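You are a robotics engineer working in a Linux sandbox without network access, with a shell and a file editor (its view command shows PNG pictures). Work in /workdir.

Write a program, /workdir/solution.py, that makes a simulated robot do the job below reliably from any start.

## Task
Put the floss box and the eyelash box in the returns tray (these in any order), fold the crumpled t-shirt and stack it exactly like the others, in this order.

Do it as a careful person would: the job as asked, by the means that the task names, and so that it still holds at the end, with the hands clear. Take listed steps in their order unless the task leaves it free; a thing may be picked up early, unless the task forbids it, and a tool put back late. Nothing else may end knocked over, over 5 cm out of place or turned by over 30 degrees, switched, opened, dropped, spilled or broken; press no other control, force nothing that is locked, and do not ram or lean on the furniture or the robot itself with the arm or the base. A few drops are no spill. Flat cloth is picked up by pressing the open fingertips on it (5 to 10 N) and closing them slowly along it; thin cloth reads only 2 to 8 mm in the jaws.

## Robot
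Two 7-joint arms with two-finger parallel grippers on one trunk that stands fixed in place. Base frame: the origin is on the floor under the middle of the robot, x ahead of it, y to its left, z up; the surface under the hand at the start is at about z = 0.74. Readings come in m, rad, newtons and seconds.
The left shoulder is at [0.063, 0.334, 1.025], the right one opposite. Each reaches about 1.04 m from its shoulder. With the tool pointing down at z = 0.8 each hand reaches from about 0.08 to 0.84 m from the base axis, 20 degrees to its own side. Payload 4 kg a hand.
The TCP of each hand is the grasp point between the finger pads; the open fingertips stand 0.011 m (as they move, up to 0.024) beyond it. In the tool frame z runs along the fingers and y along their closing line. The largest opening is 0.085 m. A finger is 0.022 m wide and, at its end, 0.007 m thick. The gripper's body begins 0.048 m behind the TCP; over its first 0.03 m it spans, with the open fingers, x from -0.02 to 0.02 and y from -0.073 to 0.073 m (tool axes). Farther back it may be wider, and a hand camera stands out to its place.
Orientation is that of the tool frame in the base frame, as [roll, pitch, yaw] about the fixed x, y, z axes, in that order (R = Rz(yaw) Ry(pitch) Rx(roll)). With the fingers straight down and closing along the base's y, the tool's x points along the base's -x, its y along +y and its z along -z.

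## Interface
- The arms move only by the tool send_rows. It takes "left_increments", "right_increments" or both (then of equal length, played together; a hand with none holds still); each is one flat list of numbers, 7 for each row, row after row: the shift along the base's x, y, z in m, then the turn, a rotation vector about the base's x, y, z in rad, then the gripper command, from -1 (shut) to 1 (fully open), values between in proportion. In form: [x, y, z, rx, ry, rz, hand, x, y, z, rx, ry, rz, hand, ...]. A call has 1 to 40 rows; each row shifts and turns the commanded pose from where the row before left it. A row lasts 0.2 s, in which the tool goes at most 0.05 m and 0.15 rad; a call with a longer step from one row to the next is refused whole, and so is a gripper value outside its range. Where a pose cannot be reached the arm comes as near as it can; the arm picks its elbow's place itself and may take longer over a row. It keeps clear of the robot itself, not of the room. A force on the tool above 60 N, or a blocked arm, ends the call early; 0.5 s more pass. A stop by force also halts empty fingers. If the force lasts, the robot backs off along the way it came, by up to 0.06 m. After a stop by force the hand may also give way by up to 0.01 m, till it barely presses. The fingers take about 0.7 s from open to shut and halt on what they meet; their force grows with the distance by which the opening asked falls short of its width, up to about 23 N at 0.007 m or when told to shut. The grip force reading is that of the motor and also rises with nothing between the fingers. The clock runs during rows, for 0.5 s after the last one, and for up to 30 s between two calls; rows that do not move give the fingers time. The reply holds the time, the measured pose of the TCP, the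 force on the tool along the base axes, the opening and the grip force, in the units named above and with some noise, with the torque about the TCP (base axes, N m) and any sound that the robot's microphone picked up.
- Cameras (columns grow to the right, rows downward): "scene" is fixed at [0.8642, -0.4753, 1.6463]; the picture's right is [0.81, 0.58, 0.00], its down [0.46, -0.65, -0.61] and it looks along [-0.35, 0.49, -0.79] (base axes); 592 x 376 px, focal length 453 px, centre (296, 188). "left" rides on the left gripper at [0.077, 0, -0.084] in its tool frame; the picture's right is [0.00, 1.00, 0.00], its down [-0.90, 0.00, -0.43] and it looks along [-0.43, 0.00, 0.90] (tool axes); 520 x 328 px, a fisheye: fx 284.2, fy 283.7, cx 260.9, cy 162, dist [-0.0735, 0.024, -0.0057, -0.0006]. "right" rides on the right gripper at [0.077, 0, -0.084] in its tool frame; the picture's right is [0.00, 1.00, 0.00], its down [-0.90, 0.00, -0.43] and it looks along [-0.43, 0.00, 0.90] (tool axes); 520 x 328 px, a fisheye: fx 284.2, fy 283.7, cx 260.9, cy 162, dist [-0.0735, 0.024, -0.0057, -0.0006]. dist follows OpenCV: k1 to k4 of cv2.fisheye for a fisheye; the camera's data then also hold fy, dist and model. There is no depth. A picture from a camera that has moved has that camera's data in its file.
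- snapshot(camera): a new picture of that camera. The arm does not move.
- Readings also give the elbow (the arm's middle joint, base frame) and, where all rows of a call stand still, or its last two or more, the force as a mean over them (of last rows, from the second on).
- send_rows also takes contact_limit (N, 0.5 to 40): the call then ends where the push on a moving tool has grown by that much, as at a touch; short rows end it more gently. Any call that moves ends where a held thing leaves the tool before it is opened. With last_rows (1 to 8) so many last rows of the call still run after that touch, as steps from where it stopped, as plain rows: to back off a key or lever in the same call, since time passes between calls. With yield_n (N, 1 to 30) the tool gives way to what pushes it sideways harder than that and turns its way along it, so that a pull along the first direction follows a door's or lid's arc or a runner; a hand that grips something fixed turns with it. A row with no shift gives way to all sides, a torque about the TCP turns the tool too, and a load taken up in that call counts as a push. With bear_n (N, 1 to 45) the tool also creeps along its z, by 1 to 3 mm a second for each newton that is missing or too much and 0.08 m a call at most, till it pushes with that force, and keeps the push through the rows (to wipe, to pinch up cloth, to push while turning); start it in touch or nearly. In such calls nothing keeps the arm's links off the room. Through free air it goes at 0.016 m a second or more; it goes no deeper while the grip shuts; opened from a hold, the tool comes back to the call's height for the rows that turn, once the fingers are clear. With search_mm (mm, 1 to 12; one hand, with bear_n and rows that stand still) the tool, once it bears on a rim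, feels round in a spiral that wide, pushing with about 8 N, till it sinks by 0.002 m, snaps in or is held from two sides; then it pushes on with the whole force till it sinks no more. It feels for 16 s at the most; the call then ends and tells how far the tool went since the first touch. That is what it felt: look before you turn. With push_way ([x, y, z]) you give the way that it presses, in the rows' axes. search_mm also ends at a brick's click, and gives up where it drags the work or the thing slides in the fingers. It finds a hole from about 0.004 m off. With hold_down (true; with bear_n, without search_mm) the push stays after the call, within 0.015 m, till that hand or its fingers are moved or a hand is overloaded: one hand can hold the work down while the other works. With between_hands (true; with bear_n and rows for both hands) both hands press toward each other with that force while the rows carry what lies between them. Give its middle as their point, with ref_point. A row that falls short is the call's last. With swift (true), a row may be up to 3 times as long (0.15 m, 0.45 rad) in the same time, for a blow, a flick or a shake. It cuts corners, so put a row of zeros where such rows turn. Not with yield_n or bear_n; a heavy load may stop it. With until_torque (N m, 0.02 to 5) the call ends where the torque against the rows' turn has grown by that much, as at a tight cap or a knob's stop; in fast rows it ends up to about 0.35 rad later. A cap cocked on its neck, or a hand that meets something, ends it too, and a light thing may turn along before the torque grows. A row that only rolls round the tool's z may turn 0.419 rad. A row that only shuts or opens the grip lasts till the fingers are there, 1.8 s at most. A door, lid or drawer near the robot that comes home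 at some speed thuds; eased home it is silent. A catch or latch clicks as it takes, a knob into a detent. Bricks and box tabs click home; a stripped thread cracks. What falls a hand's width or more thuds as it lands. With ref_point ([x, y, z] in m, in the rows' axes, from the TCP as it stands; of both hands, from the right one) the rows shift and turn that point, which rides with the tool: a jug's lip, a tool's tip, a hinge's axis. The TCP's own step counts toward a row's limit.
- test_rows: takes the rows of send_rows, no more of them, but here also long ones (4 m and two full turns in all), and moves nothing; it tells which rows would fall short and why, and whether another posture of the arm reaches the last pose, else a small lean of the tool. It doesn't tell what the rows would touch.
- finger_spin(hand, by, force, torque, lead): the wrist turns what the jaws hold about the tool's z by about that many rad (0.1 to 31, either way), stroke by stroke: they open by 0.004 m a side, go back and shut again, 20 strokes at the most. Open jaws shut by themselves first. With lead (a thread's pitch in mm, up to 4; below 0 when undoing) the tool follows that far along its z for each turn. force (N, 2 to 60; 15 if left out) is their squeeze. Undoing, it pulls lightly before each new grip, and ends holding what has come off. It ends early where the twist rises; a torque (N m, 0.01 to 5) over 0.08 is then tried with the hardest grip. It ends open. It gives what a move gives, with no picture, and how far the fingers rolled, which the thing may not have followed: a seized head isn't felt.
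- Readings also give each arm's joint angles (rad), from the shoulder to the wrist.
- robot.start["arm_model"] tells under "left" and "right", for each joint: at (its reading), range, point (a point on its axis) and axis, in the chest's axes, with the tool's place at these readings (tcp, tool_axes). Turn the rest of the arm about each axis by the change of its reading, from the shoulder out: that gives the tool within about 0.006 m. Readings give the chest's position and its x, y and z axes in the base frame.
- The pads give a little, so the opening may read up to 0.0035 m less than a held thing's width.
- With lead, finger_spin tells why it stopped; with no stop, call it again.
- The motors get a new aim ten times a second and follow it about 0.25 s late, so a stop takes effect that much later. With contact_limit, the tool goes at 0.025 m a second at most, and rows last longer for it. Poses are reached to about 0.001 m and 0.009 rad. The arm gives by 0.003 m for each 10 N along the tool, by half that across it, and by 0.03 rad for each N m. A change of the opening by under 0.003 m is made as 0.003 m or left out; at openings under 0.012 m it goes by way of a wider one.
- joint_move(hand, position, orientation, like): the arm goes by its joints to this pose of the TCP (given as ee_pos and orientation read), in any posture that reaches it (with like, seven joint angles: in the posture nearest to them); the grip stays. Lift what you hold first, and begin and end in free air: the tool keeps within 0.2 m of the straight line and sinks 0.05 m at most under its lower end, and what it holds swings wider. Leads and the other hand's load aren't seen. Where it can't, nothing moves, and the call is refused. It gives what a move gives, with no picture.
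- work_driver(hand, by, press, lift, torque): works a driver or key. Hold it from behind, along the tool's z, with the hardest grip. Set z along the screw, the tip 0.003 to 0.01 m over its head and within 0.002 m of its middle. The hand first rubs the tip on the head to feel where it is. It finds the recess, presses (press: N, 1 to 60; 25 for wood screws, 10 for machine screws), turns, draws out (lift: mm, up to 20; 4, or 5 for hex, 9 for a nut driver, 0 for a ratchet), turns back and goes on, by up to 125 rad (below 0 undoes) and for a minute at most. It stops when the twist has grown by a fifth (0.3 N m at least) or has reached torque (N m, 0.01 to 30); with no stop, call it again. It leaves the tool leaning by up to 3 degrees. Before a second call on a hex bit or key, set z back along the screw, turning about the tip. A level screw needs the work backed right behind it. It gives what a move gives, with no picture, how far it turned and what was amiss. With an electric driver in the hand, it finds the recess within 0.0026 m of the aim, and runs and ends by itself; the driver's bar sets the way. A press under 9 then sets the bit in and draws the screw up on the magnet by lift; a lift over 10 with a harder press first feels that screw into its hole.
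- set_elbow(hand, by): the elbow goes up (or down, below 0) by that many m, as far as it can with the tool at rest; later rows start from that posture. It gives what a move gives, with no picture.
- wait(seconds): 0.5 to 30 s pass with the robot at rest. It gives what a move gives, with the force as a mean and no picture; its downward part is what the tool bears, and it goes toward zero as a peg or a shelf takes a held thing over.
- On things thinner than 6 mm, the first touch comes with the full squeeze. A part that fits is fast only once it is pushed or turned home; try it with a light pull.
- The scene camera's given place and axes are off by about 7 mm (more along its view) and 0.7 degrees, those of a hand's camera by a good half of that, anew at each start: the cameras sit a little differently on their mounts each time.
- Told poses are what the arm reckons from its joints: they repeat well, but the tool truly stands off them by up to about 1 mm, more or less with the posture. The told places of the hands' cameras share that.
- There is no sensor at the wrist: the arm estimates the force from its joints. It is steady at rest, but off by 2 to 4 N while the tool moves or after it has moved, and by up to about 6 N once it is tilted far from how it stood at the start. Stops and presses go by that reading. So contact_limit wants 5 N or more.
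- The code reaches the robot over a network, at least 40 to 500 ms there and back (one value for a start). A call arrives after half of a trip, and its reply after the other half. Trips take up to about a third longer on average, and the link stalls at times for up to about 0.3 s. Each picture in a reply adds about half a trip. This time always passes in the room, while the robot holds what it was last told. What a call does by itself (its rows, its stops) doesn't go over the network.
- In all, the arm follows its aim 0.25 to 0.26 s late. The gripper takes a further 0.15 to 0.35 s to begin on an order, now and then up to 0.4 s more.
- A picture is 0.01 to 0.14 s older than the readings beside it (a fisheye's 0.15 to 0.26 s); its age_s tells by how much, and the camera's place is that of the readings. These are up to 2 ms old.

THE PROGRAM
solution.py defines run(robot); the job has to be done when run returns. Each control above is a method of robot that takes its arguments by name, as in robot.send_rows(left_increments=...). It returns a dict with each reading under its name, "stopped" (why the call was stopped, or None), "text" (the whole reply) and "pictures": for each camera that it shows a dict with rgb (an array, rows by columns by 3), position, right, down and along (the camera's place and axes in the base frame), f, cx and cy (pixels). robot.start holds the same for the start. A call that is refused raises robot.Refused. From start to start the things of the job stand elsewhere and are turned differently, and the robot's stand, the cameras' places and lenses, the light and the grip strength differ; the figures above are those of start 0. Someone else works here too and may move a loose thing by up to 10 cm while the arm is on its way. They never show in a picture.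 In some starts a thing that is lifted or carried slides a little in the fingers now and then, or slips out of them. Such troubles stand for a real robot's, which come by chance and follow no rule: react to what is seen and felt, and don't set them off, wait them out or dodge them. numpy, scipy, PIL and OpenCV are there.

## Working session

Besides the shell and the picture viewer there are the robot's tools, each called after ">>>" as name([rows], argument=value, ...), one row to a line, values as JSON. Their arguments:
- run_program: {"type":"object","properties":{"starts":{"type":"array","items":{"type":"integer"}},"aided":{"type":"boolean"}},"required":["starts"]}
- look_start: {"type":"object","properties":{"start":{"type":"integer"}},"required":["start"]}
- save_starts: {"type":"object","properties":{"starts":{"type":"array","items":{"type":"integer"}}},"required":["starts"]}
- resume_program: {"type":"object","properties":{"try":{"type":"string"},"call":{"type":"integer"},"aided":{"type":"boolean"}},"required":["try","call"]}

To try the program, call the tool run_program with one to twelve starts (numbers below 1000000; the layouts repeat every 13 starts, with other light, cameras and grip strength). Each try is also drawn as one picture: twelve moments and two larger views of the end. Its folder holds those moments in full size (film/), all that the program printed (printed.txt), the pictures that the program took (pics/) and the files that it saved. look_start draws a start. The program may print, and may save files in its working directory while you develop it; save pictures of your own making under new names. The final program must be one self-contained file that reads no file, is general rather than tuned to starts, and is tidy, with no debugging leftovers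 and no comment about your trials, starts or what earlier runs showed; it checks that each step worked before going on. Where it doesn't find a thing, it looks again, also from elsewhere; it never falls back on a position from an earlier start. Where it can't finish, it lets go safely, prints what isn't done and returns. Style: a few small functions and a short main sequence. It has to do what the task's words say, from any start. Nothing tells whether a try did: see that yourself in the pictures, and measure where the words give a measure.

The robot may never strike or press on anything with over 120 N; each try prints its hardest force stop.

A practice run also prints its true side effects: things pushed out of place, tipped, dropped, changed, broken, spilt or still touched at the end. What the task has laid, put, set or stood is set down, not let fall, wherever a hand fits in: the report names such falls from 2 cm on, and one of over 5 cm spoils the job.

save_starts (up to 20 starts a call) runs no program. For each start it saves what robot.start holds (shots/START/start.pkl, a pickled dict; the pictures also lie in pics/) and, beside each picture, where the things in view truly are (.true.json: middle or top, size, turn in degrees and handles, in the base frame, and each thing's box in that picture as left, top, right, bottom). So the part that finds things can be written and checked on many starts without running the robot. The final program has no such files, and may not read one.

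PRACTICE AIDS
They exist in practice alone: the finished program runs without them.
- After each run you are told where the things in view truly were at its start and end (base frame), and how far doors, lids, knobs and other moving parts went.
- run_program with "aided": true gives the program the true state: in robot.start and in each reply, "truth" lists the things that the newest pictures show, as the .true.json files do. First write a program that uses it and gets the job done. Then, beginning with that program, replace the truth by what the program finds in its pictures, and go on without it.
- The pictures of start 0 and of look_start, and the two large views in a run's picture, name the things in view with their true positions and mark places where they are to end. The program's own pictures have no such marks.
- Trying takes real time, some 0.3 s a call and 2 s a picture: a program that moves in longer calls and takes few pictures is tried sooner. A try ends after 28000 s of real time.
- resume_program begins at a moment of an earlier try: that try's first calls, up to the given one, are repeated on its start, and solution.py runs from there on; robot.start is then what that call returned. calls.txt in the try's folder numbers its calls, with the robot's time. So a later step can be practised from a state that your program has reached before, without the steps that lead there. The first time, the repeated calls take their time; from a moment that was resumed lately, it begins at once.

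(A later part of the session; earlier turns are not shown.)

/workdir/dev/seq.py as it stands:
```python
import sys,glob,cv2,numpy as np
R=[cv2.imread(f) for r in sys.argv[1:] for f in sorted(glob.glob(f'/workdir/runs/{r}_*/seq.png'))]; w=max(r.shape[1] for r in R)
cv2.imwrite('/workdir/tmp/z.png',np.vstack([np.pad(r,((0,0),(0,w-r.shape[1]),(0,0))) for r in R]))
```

>>> run_program(starts=[416,417,418,419,420,421,422,424,425,426,427,428], aided=true)

```text
start 416: the program ran to its end; ended at 320 s after 151 calls; force stops 0; side effects: none; picture: runs/044_start416/film.png
truly, at the start (base frame, m): floss box middle [0.592, 0.32, 0.752], turned 15.0 degrees; returns top [0.767, 0.358, 0.744], turned -89.0 degrees; eyelash box middle [0.583, -0.277, 0.75], turned -165.0 degrees; pink t-shirt middle [0.746, 0.118, 0.752], its own corners (two of the hem, then the upper outer ends) [[0.893, 0.18, 0.762], [0.693, 0.121, 0.771], [0.688, -0.119, 0.741], [0.626, 0.206, 0.753]], the middle of its top edge [0.801, 0.107, 0.742], 42% lying open; folded pink t-shirt middle [0.824, -0.273, 0.792], turned -111.0 degrees; folded pink t-shirt middle [0.821, -0.273, 0.771], turned -110.0 degrees; folded pink t-shirt middle [0.825, -0.278, 0.75], turned -112.0 degrees; returns tray middle [0.767, 0.358, 0.76], turned -89.0 degrees
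truly, at the end (base frame, m): floss box middle [0.809, 0.36, 0.756], turned 91.0 degrees; returns top [0.767, 0.358, 0.744], turned -89.0 degrees; eyelash box middle [0.728, 0.355, 0.754], turned -179.0 degrees; pink t-shirt middle [0.823, -0.27, 0.816], its own corners (two of the hem, then the upper outer ends) [[0.928, -0.245, 0.815], [0.903, -0.322, 0.811], [0.874, -0.269, 0.808], [0.884, -0.291, 0.814]], the middle of its top edge [0.929, -0.306, 0.804], 29% lying open; folded pink t-shirt middle [0.824, -0.273, 0.792], turned -111.0 degrees; folded pink t-shirt middle [0.821, -0.273, 0.771], turned -110.0 degrees; folded pink t-shirt middle [0.825, -0.278, 0.75], turned -112.0 degrees; returns tray middle [0.767, 0.358, 0.76], turned -89.0 degrees

start 417: the program ran to its end; ended at 305 s after 151 calls; force stops 0; side effects: none; picture: runs/044_start417/film.png
truly, at the start (base frame, m): floss box middle [0.56, 0.291, 0.752], turned -7.0 degrees; returns top [0.754, 0.329, 0.744], turned -75.0 degrees; eyelash box middle [0.607, -0.238, 0.75], turned 172.0 degrees; pink t-shirt middle [0.715, 0.03, 0.752], its own corners (two of the hem, then the upper outer ends) [[0.812, 0.156, 0.763], [0.667, 0.007, 0.771], [0.78, -0.206, 0.741], [0.568, 0.048, 0.753]], the middle of its top edge [0.769, 0.047, 0.742], 42% lying open; returns tray middle [0.754, 0.329, 0.76], turned -75.0 degrees
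truly, at the end (base frame, m): floss box middle [0.794, 0.343, 0.756], turned 106.0 degrees; returns top [0.754, 0.329, 0.744], turned -75.0 degrees; eyelash box middle [0.718, 0.319, 0.754], turned -164.0 degrees; pink t-shirt middle [0.812, -0.332, 0.814], its own corners (two of the hem, then the upper outer ends) [[0.914, -0.31, 0.807], [0.864, -0.413, 0.806], [0.864, -0.37, 0.815], [0.866, -0.363, 0.81]], the middle of its top edge [0.932, -0.339, 0.804], 29% lying open; folded pink t-shirt middle [0.821, -0.352, 0.792], turned -107.0 degrees; folded pink t-shirt middle [0.819, -0.355, 0.771], turned -106.0 degrees; folded pink t-shirt middle [0.823, -0.36, 0.75], turned -108.0 degrees; returns tray middle [0.754, 0.329, 0.76], turned -75.0 degrees

start 418: the program ran to its end; ended at 270 s after 161 calls; force stops 0; side effects: none; picture: runs/044_start418/film.png
truly, at the start (base frame, m): floss box middle [0.573, 0.348, 0.752], turned 25.0 degrees; returns top [0.758, 0.358, 0.744], turned -56.0 degrees; eyelash box middle [0.572, -0.317, 0.75], turned -167.0 degrees; pink t-shirt middle [0.672, 0.094, 0.752], its own corners (two of the hem, then the upper outer ends) [[0.812, 0.171, 0.763], [0.619, 0.092, 0.771], [0.637, -0.148, 0.741], [0.544, 0.169, 0.753]], the middle of its top edge [0.728, 0.088, 0.742], 42% lying open; folded pink t-shirt middle [0.849, -0.242, 0.792], turned -80.0 degrees; returns tray middle [0.758, 0.358, 0.76], turned -56.0 degrees; folded pink t-shirt middle [0.849, -0.237, 0.771], turned -79.0 degrees; folded pink t-shirt middle [0.857, -0.242, 0.75], turned -81.0 degrees
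truly, at the end (base frame, m): floss box middle [0.791, 0.382, 0.756], turned 124.0 degrees; returns top [0.758, 0.358, 0.744], turned -56.0 degrees; eyelash box middle [0.726, 0.339, 0.754], turned -147.0 degrees; pink t-shirt middle [0.841, -0.249, 0.815], its own corners (two of the hem, then the upper outer ends) [[0.926, -0.187, 0.807], [0.929, -0.265, 0.809], [0.896, -0.22, 0.808], [0.896, -0.27, 0.82]], the middle of its top edge [0.958, -0.233, 0.804], 29% lying open; folded pink t-shirt middle [0.849, -0.242, 0.792], turned -80.0 degrees; folded pink t-shirt middle [0.849, -0.237, 0.771], turned -79.0 degrees; folded pink t-shirt middle [0.857, -0.242, 0.75], turned -81.0 degrees; returns tray middle [0.758, 0.358, 0.76], turned -56.0 degrees

start 419: the program ran to its end; ended at 72 s after 86 calls; force stops 0; side effects: none; picture: runs/044_start419/film.png
truly, at the start (base frame, m): floss box middle [0.562, 0.297, 0.752], turned -5.0 degrees; returns top [0.746, 0.31, 0.744], turned -76.0 degrees; eyelash box middle [0.604, -0.387, 0.75], turned -173.0 degrees; pink t-shirt middle [0.701, 0.046, 0.752], its own corners (two of the hem, then the upper outer ends) [[0.856, 0.083, 0.762], [0.649, 0.058, 0.771], [0.603, -0.178, 0.741], [0.597, 0.153, 0.753]], the middle of its top edge [0.753, 0.026, 0.742], 42% lying open; returns tray middle [0.746, 0.31, 0.76], turned -76.0 degrees; folded pink t-shirt middle [0.872, -0.253, 0.792], turned -107.0 degrees; folded pink t-shirt middle [0.869, -0.257, 0.771], turned -106.0 degrees; folded pink t-shirt middle [0.873, -0.262, 0.75], turned -108.0 degrees
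truly, at the end (base frame, m): floss box middle [0.562, 0.297, 0.752], turned -5.0 degrees; returns top [0.746, 0.31, 0.744], turned -76.0 degrees; eyelash box middle [0.604, -0.387, 0.75], turned -173.0 degrees; pink t-shirt middle [0.701, 0.046, 0.752], its own corners (two of the hem, then the upper outer ends) [[0.856, 0.083, 0.762], [0.649, 0.058, 0.771], [0.603, -0.178, 0.741], [0.597, 0.153, 0.753]], the middle of its top edge [0.753, 0.026, 0.742], 42% lying open; folded pink t-shirt middle [0.872, -0.253, 0.792], turned -107.0 degrees; folded pink t-shirt middle [0.869, -0.257, 0.771], turned -106.0 degrees; folded pink t-shirt middle [0.873, -0.262, 0.75], turned -108.0 degrees
Not done: eyelash box into the tray, floss box into the tray, t-shirt folded and stacked (the returns tray is not to be seen)

start 420: the program ran to its end; ended at 274 s after 154 calls; force stops 0; side effects: none; picture: runs/044_start420/film.png
truly, at the start (base frame, m): floss box middle [0.588, 0.247, 0.752], turned -18.0 degrees; returns top [0.753, 0.304, 0.744], turned -64.0 degrees; eyelash box middle [0.616, -0.31, 0.75], turned 159.0 degrees; pink t-shirt middle [0.743, 0.032, 0.752], its own corners (two of the hem, then the upper outer ends) [[0.894, 0.083, 0.762], [0.69, 0.04, 0.771], [0.666, -0.2, 0.741], [0.63, 0.129, 0.753]], the middle of its top edge [0.797, 0.017, 0.742], 42% lying open; returns tray middle [0.753, 0.304, 0.76], turned -64.0 degrees
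truly, at the end (base frame, m): floss box middle [0.788, 0.324, 0.756], turned 116.0 degrees; returns top [0.753, 0.304, 0.744], turned -64.0 degrees; eyelash box middle [0.717, 0.291, 0.754], turned -154.0 degrees; pink t-shirt middle [0.817, -0.417, 0.81], its own corners (two of the hem, then the upper outer ends) [[0.897, -0.349, 0.805], [0.904, -0.444, 0.809], [0.867, -0.414, 0.816], [0.881, -0.414, 0.812]], the middle of its top edge [0.928, -0.396, 0.804], 29% lying open; folded pink t-shirt middle [0.88, -0.401, 0.792], turned -80.0 degrees; folded pink t-shirt middle [0.87, -0.397, 0.771], turned -78.0 degrees; folded pink t-shirt middle [0.876, -0.401, 0.75], turned -80.0 degrees; returns tray middle [0.753, 0.304, 0.76], turned -64.0 degrees

start 421: the program ran to its end; ended at 255 s after 170 calls; force stops 0; side effects: none; picture: runs/044_start421/film.png
truly, at the start (base frame, m): floss box middle [0.583, 0.322, 0.752], turned -11.0 degrees; returns top [0.747, 0.352, 0.744], turned -57.0 degrees; eyelash box middle [0.573, -0.231, 0.75], turned -143.0 degrees; pink t-shirt middle [0.677, 0.02, 0.752], its own corners (two of the hem, then the upper outer ends) [[0.791, 0.131, 0.763], [0.626, 0.004, 0.771], [0.708, -0.222, 0.741], [0.533, 0.058, 0.753]], the middle of its top edge [0.732, 0.03, 0.742], 42% lying open; returns tray middle [0.747, 0.352, 0.76], turned -57.0 degrees
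truly, at the end (base frame, m): floss box middle [0.778, 0.373, 0.756], turned 123.0 degrees; returns top [0.747, 0.352, 0.744], turned -57.0 degrees; eyelash box middle [0.713, 0.33, 0.754], turned -147.0 degrees; pink t-shirt middle [0.803, -0.34, 0.815], its own corners (two of the hem, then the upper outer ends) [[0.892, -0.27, 0.807], [0.867, -0.379, 0.816], [0.866, -0.358, 0.809], [0.866, -0.359, 0.812]], the middle of its top edge [0.922, -0.329, 0.804], 29% lying open; folded pink t-shirt middle [0.808, -0.348, 0.792], turned -87.0 degrees; folded pink t-shirt middle [0.809, -0.345, 0.771], turned -86.0 degrees; folded pink t-shirt middle [0.816, -0.352, 0.75], turned -89.0 degrees; returns tray middle [0.747, 0.352, 0.76], turned -57.0 degrees

start 422: the program ran to its end; ended at 293 s after 164 calls; force stops 0; side effects: none; picture: runs/044_start422/film.png
truly, at the start (base frame, m): floss box middle [0.574, 0.383, 0.752], turned -17.0 degrees; returns top [0.742, 0.448, 0.744], turned -115.0 degrees; eyelash box middle [0.598, -0.225, 0.75], turned 175.0 degrees; pink t-shirt middle [0.707, 0.141, 0.752], its own corners (two of the hem, then the upper outer ends) [[0.858, 0.189, 0.762], [0.654, 0.148, 0.771], [0.628, -0.091, 0.741], [0.595, 0.238, 0.753]], the middle of its top edge [0.761, 0.125, 0.742], 42% lying open; returns tray middle [0.742, 0.448, 0.76], turned -115.0 degrees; folded pink t-shirt middle [0.801, -0.289, 0.792], turned -98.0 degrees; folded pink t-shirt middle [0.8, -0.294, 0.771], turned -97.0 degrees; folded pink t-shirt middle [0.805, -0.303, 0.75], turned -99.0 degrees
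truly, at the end (base frame, m): floss box middle [0.776, 0.436, 0.756], turned 65.0 degrees; returns top [0.742, 0.448, 0.744], turned -115.0 degrees; eyelash box middle [0.707, 0.47, 0.754], turned -25.0 degrees; pink t-shirt middle [0.802, -0.286, 0.816], its own corners (two of the hem, then the upper outer ends) [[0.885, -0.24, 0.808], [0.881, -0.321, 0.809], [0.84, -0.276, 0.813], [0.863, -0.302, 0.807]], the middle of its top edge [0.919, -0.309, 0.802], 29% lying open; folded pink t-shirt middle [0.801, -0.289, 0.792], turned -98.0 degrees; folded pink t-shirt middle [0.8, -0.294, 0.771], turned -97.0 degrees; folded pink t-shirt middle [0.805, -0.303, 0.75], turned -99.0 degrees; returns tray middle [0.742, 0.448, 0.76], turned -115.0 degrees
Trying again: the eyelash box is not in the fingers

start 424: the program ran to its end; ended at 265 s after 153 calls; force stops 0; side effects: none; picture: runs/044_start424/film.png
truly, at the start (base frame, m): floss box middle [0.552, 0.221, 0.752], turned -20.0 degrees; returns top [0.719, 0.387, 0.744], turned -89.0 degrees; eyelash box middle [0.6, -0.345, 0.75], turned -172.0 degrees; pink t-shirt middle [0.77, 0.035, 0.752], its own corners (two of the hem, then the upper outer ends) [[0.924, 0.075, 0.763], [0.717, 0.046, 0.771], [0.677, -0.191, 0.741], [0.664, 0.14, 0.753]], the middle of its top edge [0.822, 0.016, 0.742], 42% lying open; folded pink t-shirt middle [0.865, -0.284, 0.792], turned -112.0 degrees; returns tray middle [0.719, 0.387, 0.76], turned -89.0 degrees; folded pink t-shirt middle [0.862, -0.283, 0.771], turned -111.0 degrees
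truly, at the end (base frame, m): floss box middle [0.757, 0.386, 0.756], turned 90.0 degrees; returns top [0.719, 0.387, 0.744], turned -89.0 degrees; eyelash box middle [0.68, 0.387, 0.754], turned -180.0 degrees; pink t-shirt middle [0.85, -0.274, 0.817], its own corners (two of the hem, then the upper outer ends) [[0.929, -0.253, 0.804], [0.901, -0.309, 0.804], [0.887, -0.276, 0.808], [0.879, -0.334, 0.827]], the middle of its top edge [0.953, -0.313, 0.804], 27% lying open; folded pink t-shirt middle [0.865, -0.284, 0.792], turned -112.0 degrees; folded pink t-shirt middle [0.862, -0.283, 0.771], turned -111.0 degrees; folded pink t-shirt middle [0.866, -0.289, 0.75], turned -113.0 degrees; returns tray middle [0.719, 0.387, 0.76], turned -89.0 degrees

start 425: the program ran to its end; ended at 317 s after 150 calls; force stops 0; side effects: none; picture: runs/044_start425/film.png
truly, at the start (base frame, m): floss box middle [0.563, 0.392, 0.752], turned 8.0 degrees; returns top [0.753, 0.48, 0.744], turned -81.0 degrees; eyelash box middle [0.567, -0.233, 0.75], turned 164.0 degrees; pink t-shirt middle [0.652, 0.161, 0.752], its own corners (two of the hem, then the upper outer ends) [[0.773, 0.264, 0.763], [0.6, 0.148, 0.771], [0.666, -0.083, 0.741], [0.511, 0.209, 0.753]], the middle of its top edge [0.708, 0.166, 0.742], 41% lying open; folded pink t-shirt middle [0.845, -0.267, 0.792], turned -56.0 degrees; folded pink t-shirt middle [0.843, -0.272, 0.771], turned -55.0 degrees; folded pink t-shirt middle [0.852, -0.274, 0.75], turned -57.0 degrees
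truly, at the end (base frame, m): floss box middle [0.792, 0.486, 0.756], turned 98.0 degrees; returns top [0.753, 0.48, 0.744], turned -81.0 degrees; eyelash box middle [0.716, 0.477, 0.754], turned -171.0 degrees; pink t-shirt middle [0.844, -0.275, 0.814], its own corners (two of the hem, then the upper outer ends) [[0.895, -0.178, 0.815], [0.938, -0.268, 0.81], [0.911, -0.245, 0.808], [0.905, -0.256, 0.813]], the middle of its top edge [0.935, -0.205, 0.804], 31% lying open; folded pink t-shirt middle [0.845, -0.266, 0.792], turned -57.0 degrees; folded pink t-shirt middle [0.843, -0.271, 0.771], turned -55.0 degrees; folded pink t-shirt middle [0.851, -0.272, 0.75], turned -58.0 degrees; returns tray middle [0.753, 0.48, 0.76], turned -81.0 degrees

start 426: the program ran to its end; ended at 313 s after 155 calls; force stops 0; side effects: none; picture: runs/044_start426/film.png
truly, at the start (base frame, m): floss box middle [0.578, 0.235, 0.752], turned -15.0 degrees; returns top [0.739, 0.258, 0.744], turned -108.0 degrees; eyelash box middle [0.573, -0.362, 0.75], turned 164.0 degrees; pink t-shirt middle [0.743, -0.013, 0.752], its own corners (two of the hem, then the upper outer ends) [[0.876, 0.074, 0.763], [0.69, -0.019, 0.771], [0.726, -0.257, 0.741], [0.61, 0.053, 0.753]], the middle of its top edge [0.799, -0.015, 0.742], 42% lying open; returns tray middle [0.739, 0.258, 0.76], turned -108.0 degrees; folded pink t-shirt middle [0.76, -0.456, 0.792], turned -85.0 degrees; folded pink t-shirt middle [0.761, -0.452, 0.771], turned -84.0 degrees
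truly, at the end (base frame, m): floss box middle [0.78, 0.25, 0.756], turned 72.0 degrees; returns top [0.741, 0.258, 0.744], turned -108.0 degrees; eyelash box middle [0.707, 0.277, 0.754], turned -18.0 degrees; pink t-shirt middle [0.738, -0.454, 0.817], its own corners (two of the hem, then the upper outer ends) [[0.823, -0.367, 0.809], [0.812, -0.48, 0.812], [0.78, -0.434, 0.807], [0.799, -0.483, 0.818]], the middle of its top edge [0.852, -0.44, 0.804], 27% lying open; folded pink t-shirt middle [0.761, -0.456, 0.792], turned -85.0 degrees; folded pink t-shirt middle [0.761, -0.452, 0.771], turned -84.0 degrees; folded pink t-shirt middle [0.768, -0.459, 0.75], turned -87.0 degrees; returns tray middle [0.741, 0.258, 0.76], turned -108.0 degrees

start 427: the program ran to its end; ended at 275 s after 167 calls; force stops 0; side effects: none; picture: runs/044_start427/film.png
truly, at the start (base frame, m): floss box middle [0.565, 0.236, 0.752], turned 15.0 degrees; returns top [0.745, 0.4, 0.744], turned -109.0 degrees; eyelash box middle [0.614, -0.287, 0.75], turned -179.0 degrees; pink t-shirt middle [0.701, 0.024, 0.752], its own corners (two of the hem, then the upper outer ends) [[0.836, 0.109, 0.762], [0.648, 0.019, 0.771], [0.68, -0.219, 0.741], [0.568, 0.092, 0.753]], the middle of its top edge [0.757, 0.022, 0.742], 42% lying open; returns tray middle [0.745, 0.4, 0.76], turned -109.0 degrees
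truly, at the end (base frame, m): floss box middle [0.782, 0.391, 0.756], turned 71.0 degrees; returns top [0.745, 0.4, 0.744], turned -109.0 degrees; eyelash box middle [0.704, 0.419, 0.754], turned -19.0 degrees; pink t-shirt middle [0.798, -0.379, 0.816], its own corners (two of the hem, then the upper outer ends) [[0.872, -0.365, 0.807], [0.87, -0.427, 0.804], [0.88, -0.401, 0.805], [0.868, -0.375, 0.817]], the middle of its top edge [0.919, -0.391, 0.804], 30% lying open; folded pink t-shirt middle [0.807, -0.368, 0.792], turned -95.0 degrees; folded pink t-shirt middle [0.805, -0.371, 0.771], turned -94.0 degrees; folded pink t-shirt middle [0.811, -0.379, 0.75], turned -96.0 degrees; returns tray middle [0.745, 0.4, 0.76], turned -109.0 degrees

start 428: the program ran to its end; ended at 308 s after 151 calls; force stops 0; side effects: none; picture: runs/044_start428/film.png
truly, at the start (base frame, m): floss box middle [0.604, 0.231, 0.752], turned -15.0 degrees; returns top [0.728, 0.4, 0.744], turned -92.0 degrees; eyelash box middle [0.571, -0.399, 0.75], turned 153.0 degrees; pink t-shirt middle [0.658, 0.046, 0.752], its own corners (two of the hem, then the upper outer ends) [[0.799, 0.119, 0.763], [0.604, 0.045, 0.771], [0.617, -0.196, 0.741], [0.532, 0.124, 0.753]], the middle of its top edge [0.713, 0.039, 0.742], 42% lying open; returns tray middle [0.728, 0.4, 0.76], turned -92.0 degrees; folded pink t-shirt middle [0.829, -0.346, 0.792], turned -122.0 degrees; folded pink t-shirt middle [0.826, -0.341, 0.771], turned -121.0 degrees
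truly, at the end (base frame, m): floss box middle [0.769, 0.401, 0.756], turned 88.0 degrees; returns top [0.728, 0.4, 0.744], turned -92.0 degrees; eyelash box middle [0.691, 0.405, 0.754], turned 178.0 degrees; pink t-shirt middle [0.796, -0.32, 0.816], its own corners (two of the hem, then the upper outer ends) [[0.89, -0.322, 0.808], [0.837, -0.377, 0.81], [0.827, -0.338, 0.807], [0.825, -0.357, 0.822]], the middle of its top edge [0.895, -0.376, 0.804], 28% lying open; folded pink t-shirt middle [0.83, -0.346, 0.792], turned -122.0 degrees; folded pink t-shirt middle [0.826, -0.341, 0.771], turned -121.0 degrees; folded pink t-shirt middle [0.828, -0.349, 0.75], turned -123.0 degrees; returns tray middle [0.728, 0.4, 0.76], turned -92.0 degrees
```

```bash
cd /workdir && python3 dev/seq.py 044; python3 dev/summ.py 044; grep -H -E "plan|result" runs/044_*/printed.txt | cut -c1-250
```

```text
 416 L0  TOP 59 37 27 27 strip [0.449 0.18 ]
 417 L1  TOP 42 35 33 34 strip [0.44 0.18]
 418 L2  TOP 29 33 30 28 strip [0.444 0.174]
 419 L3  TOP  strip 
 420 L4  TOP 40 36 28 27 strip [0.444 0.186]
 421 L5  TOP 37 38 28 35 strip [0.447 0.176]
 422 L6  TOP 43 33 31 30 strip [0.437 0.173]
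 424 L8  TOP 27 31 28 27 strip [0.45  0.178]
 425 L9  TOP 29 35 30 27 strip [0.446 0.183]
 426 L10 TOP 65 34 30 30 strip [0.452 0.186]
 427 L11 TOP 43 36 35 40 strip [0.446 0.171]
 428 L12 TOP 50 34 34 29 strip [0.44  0.182]
```

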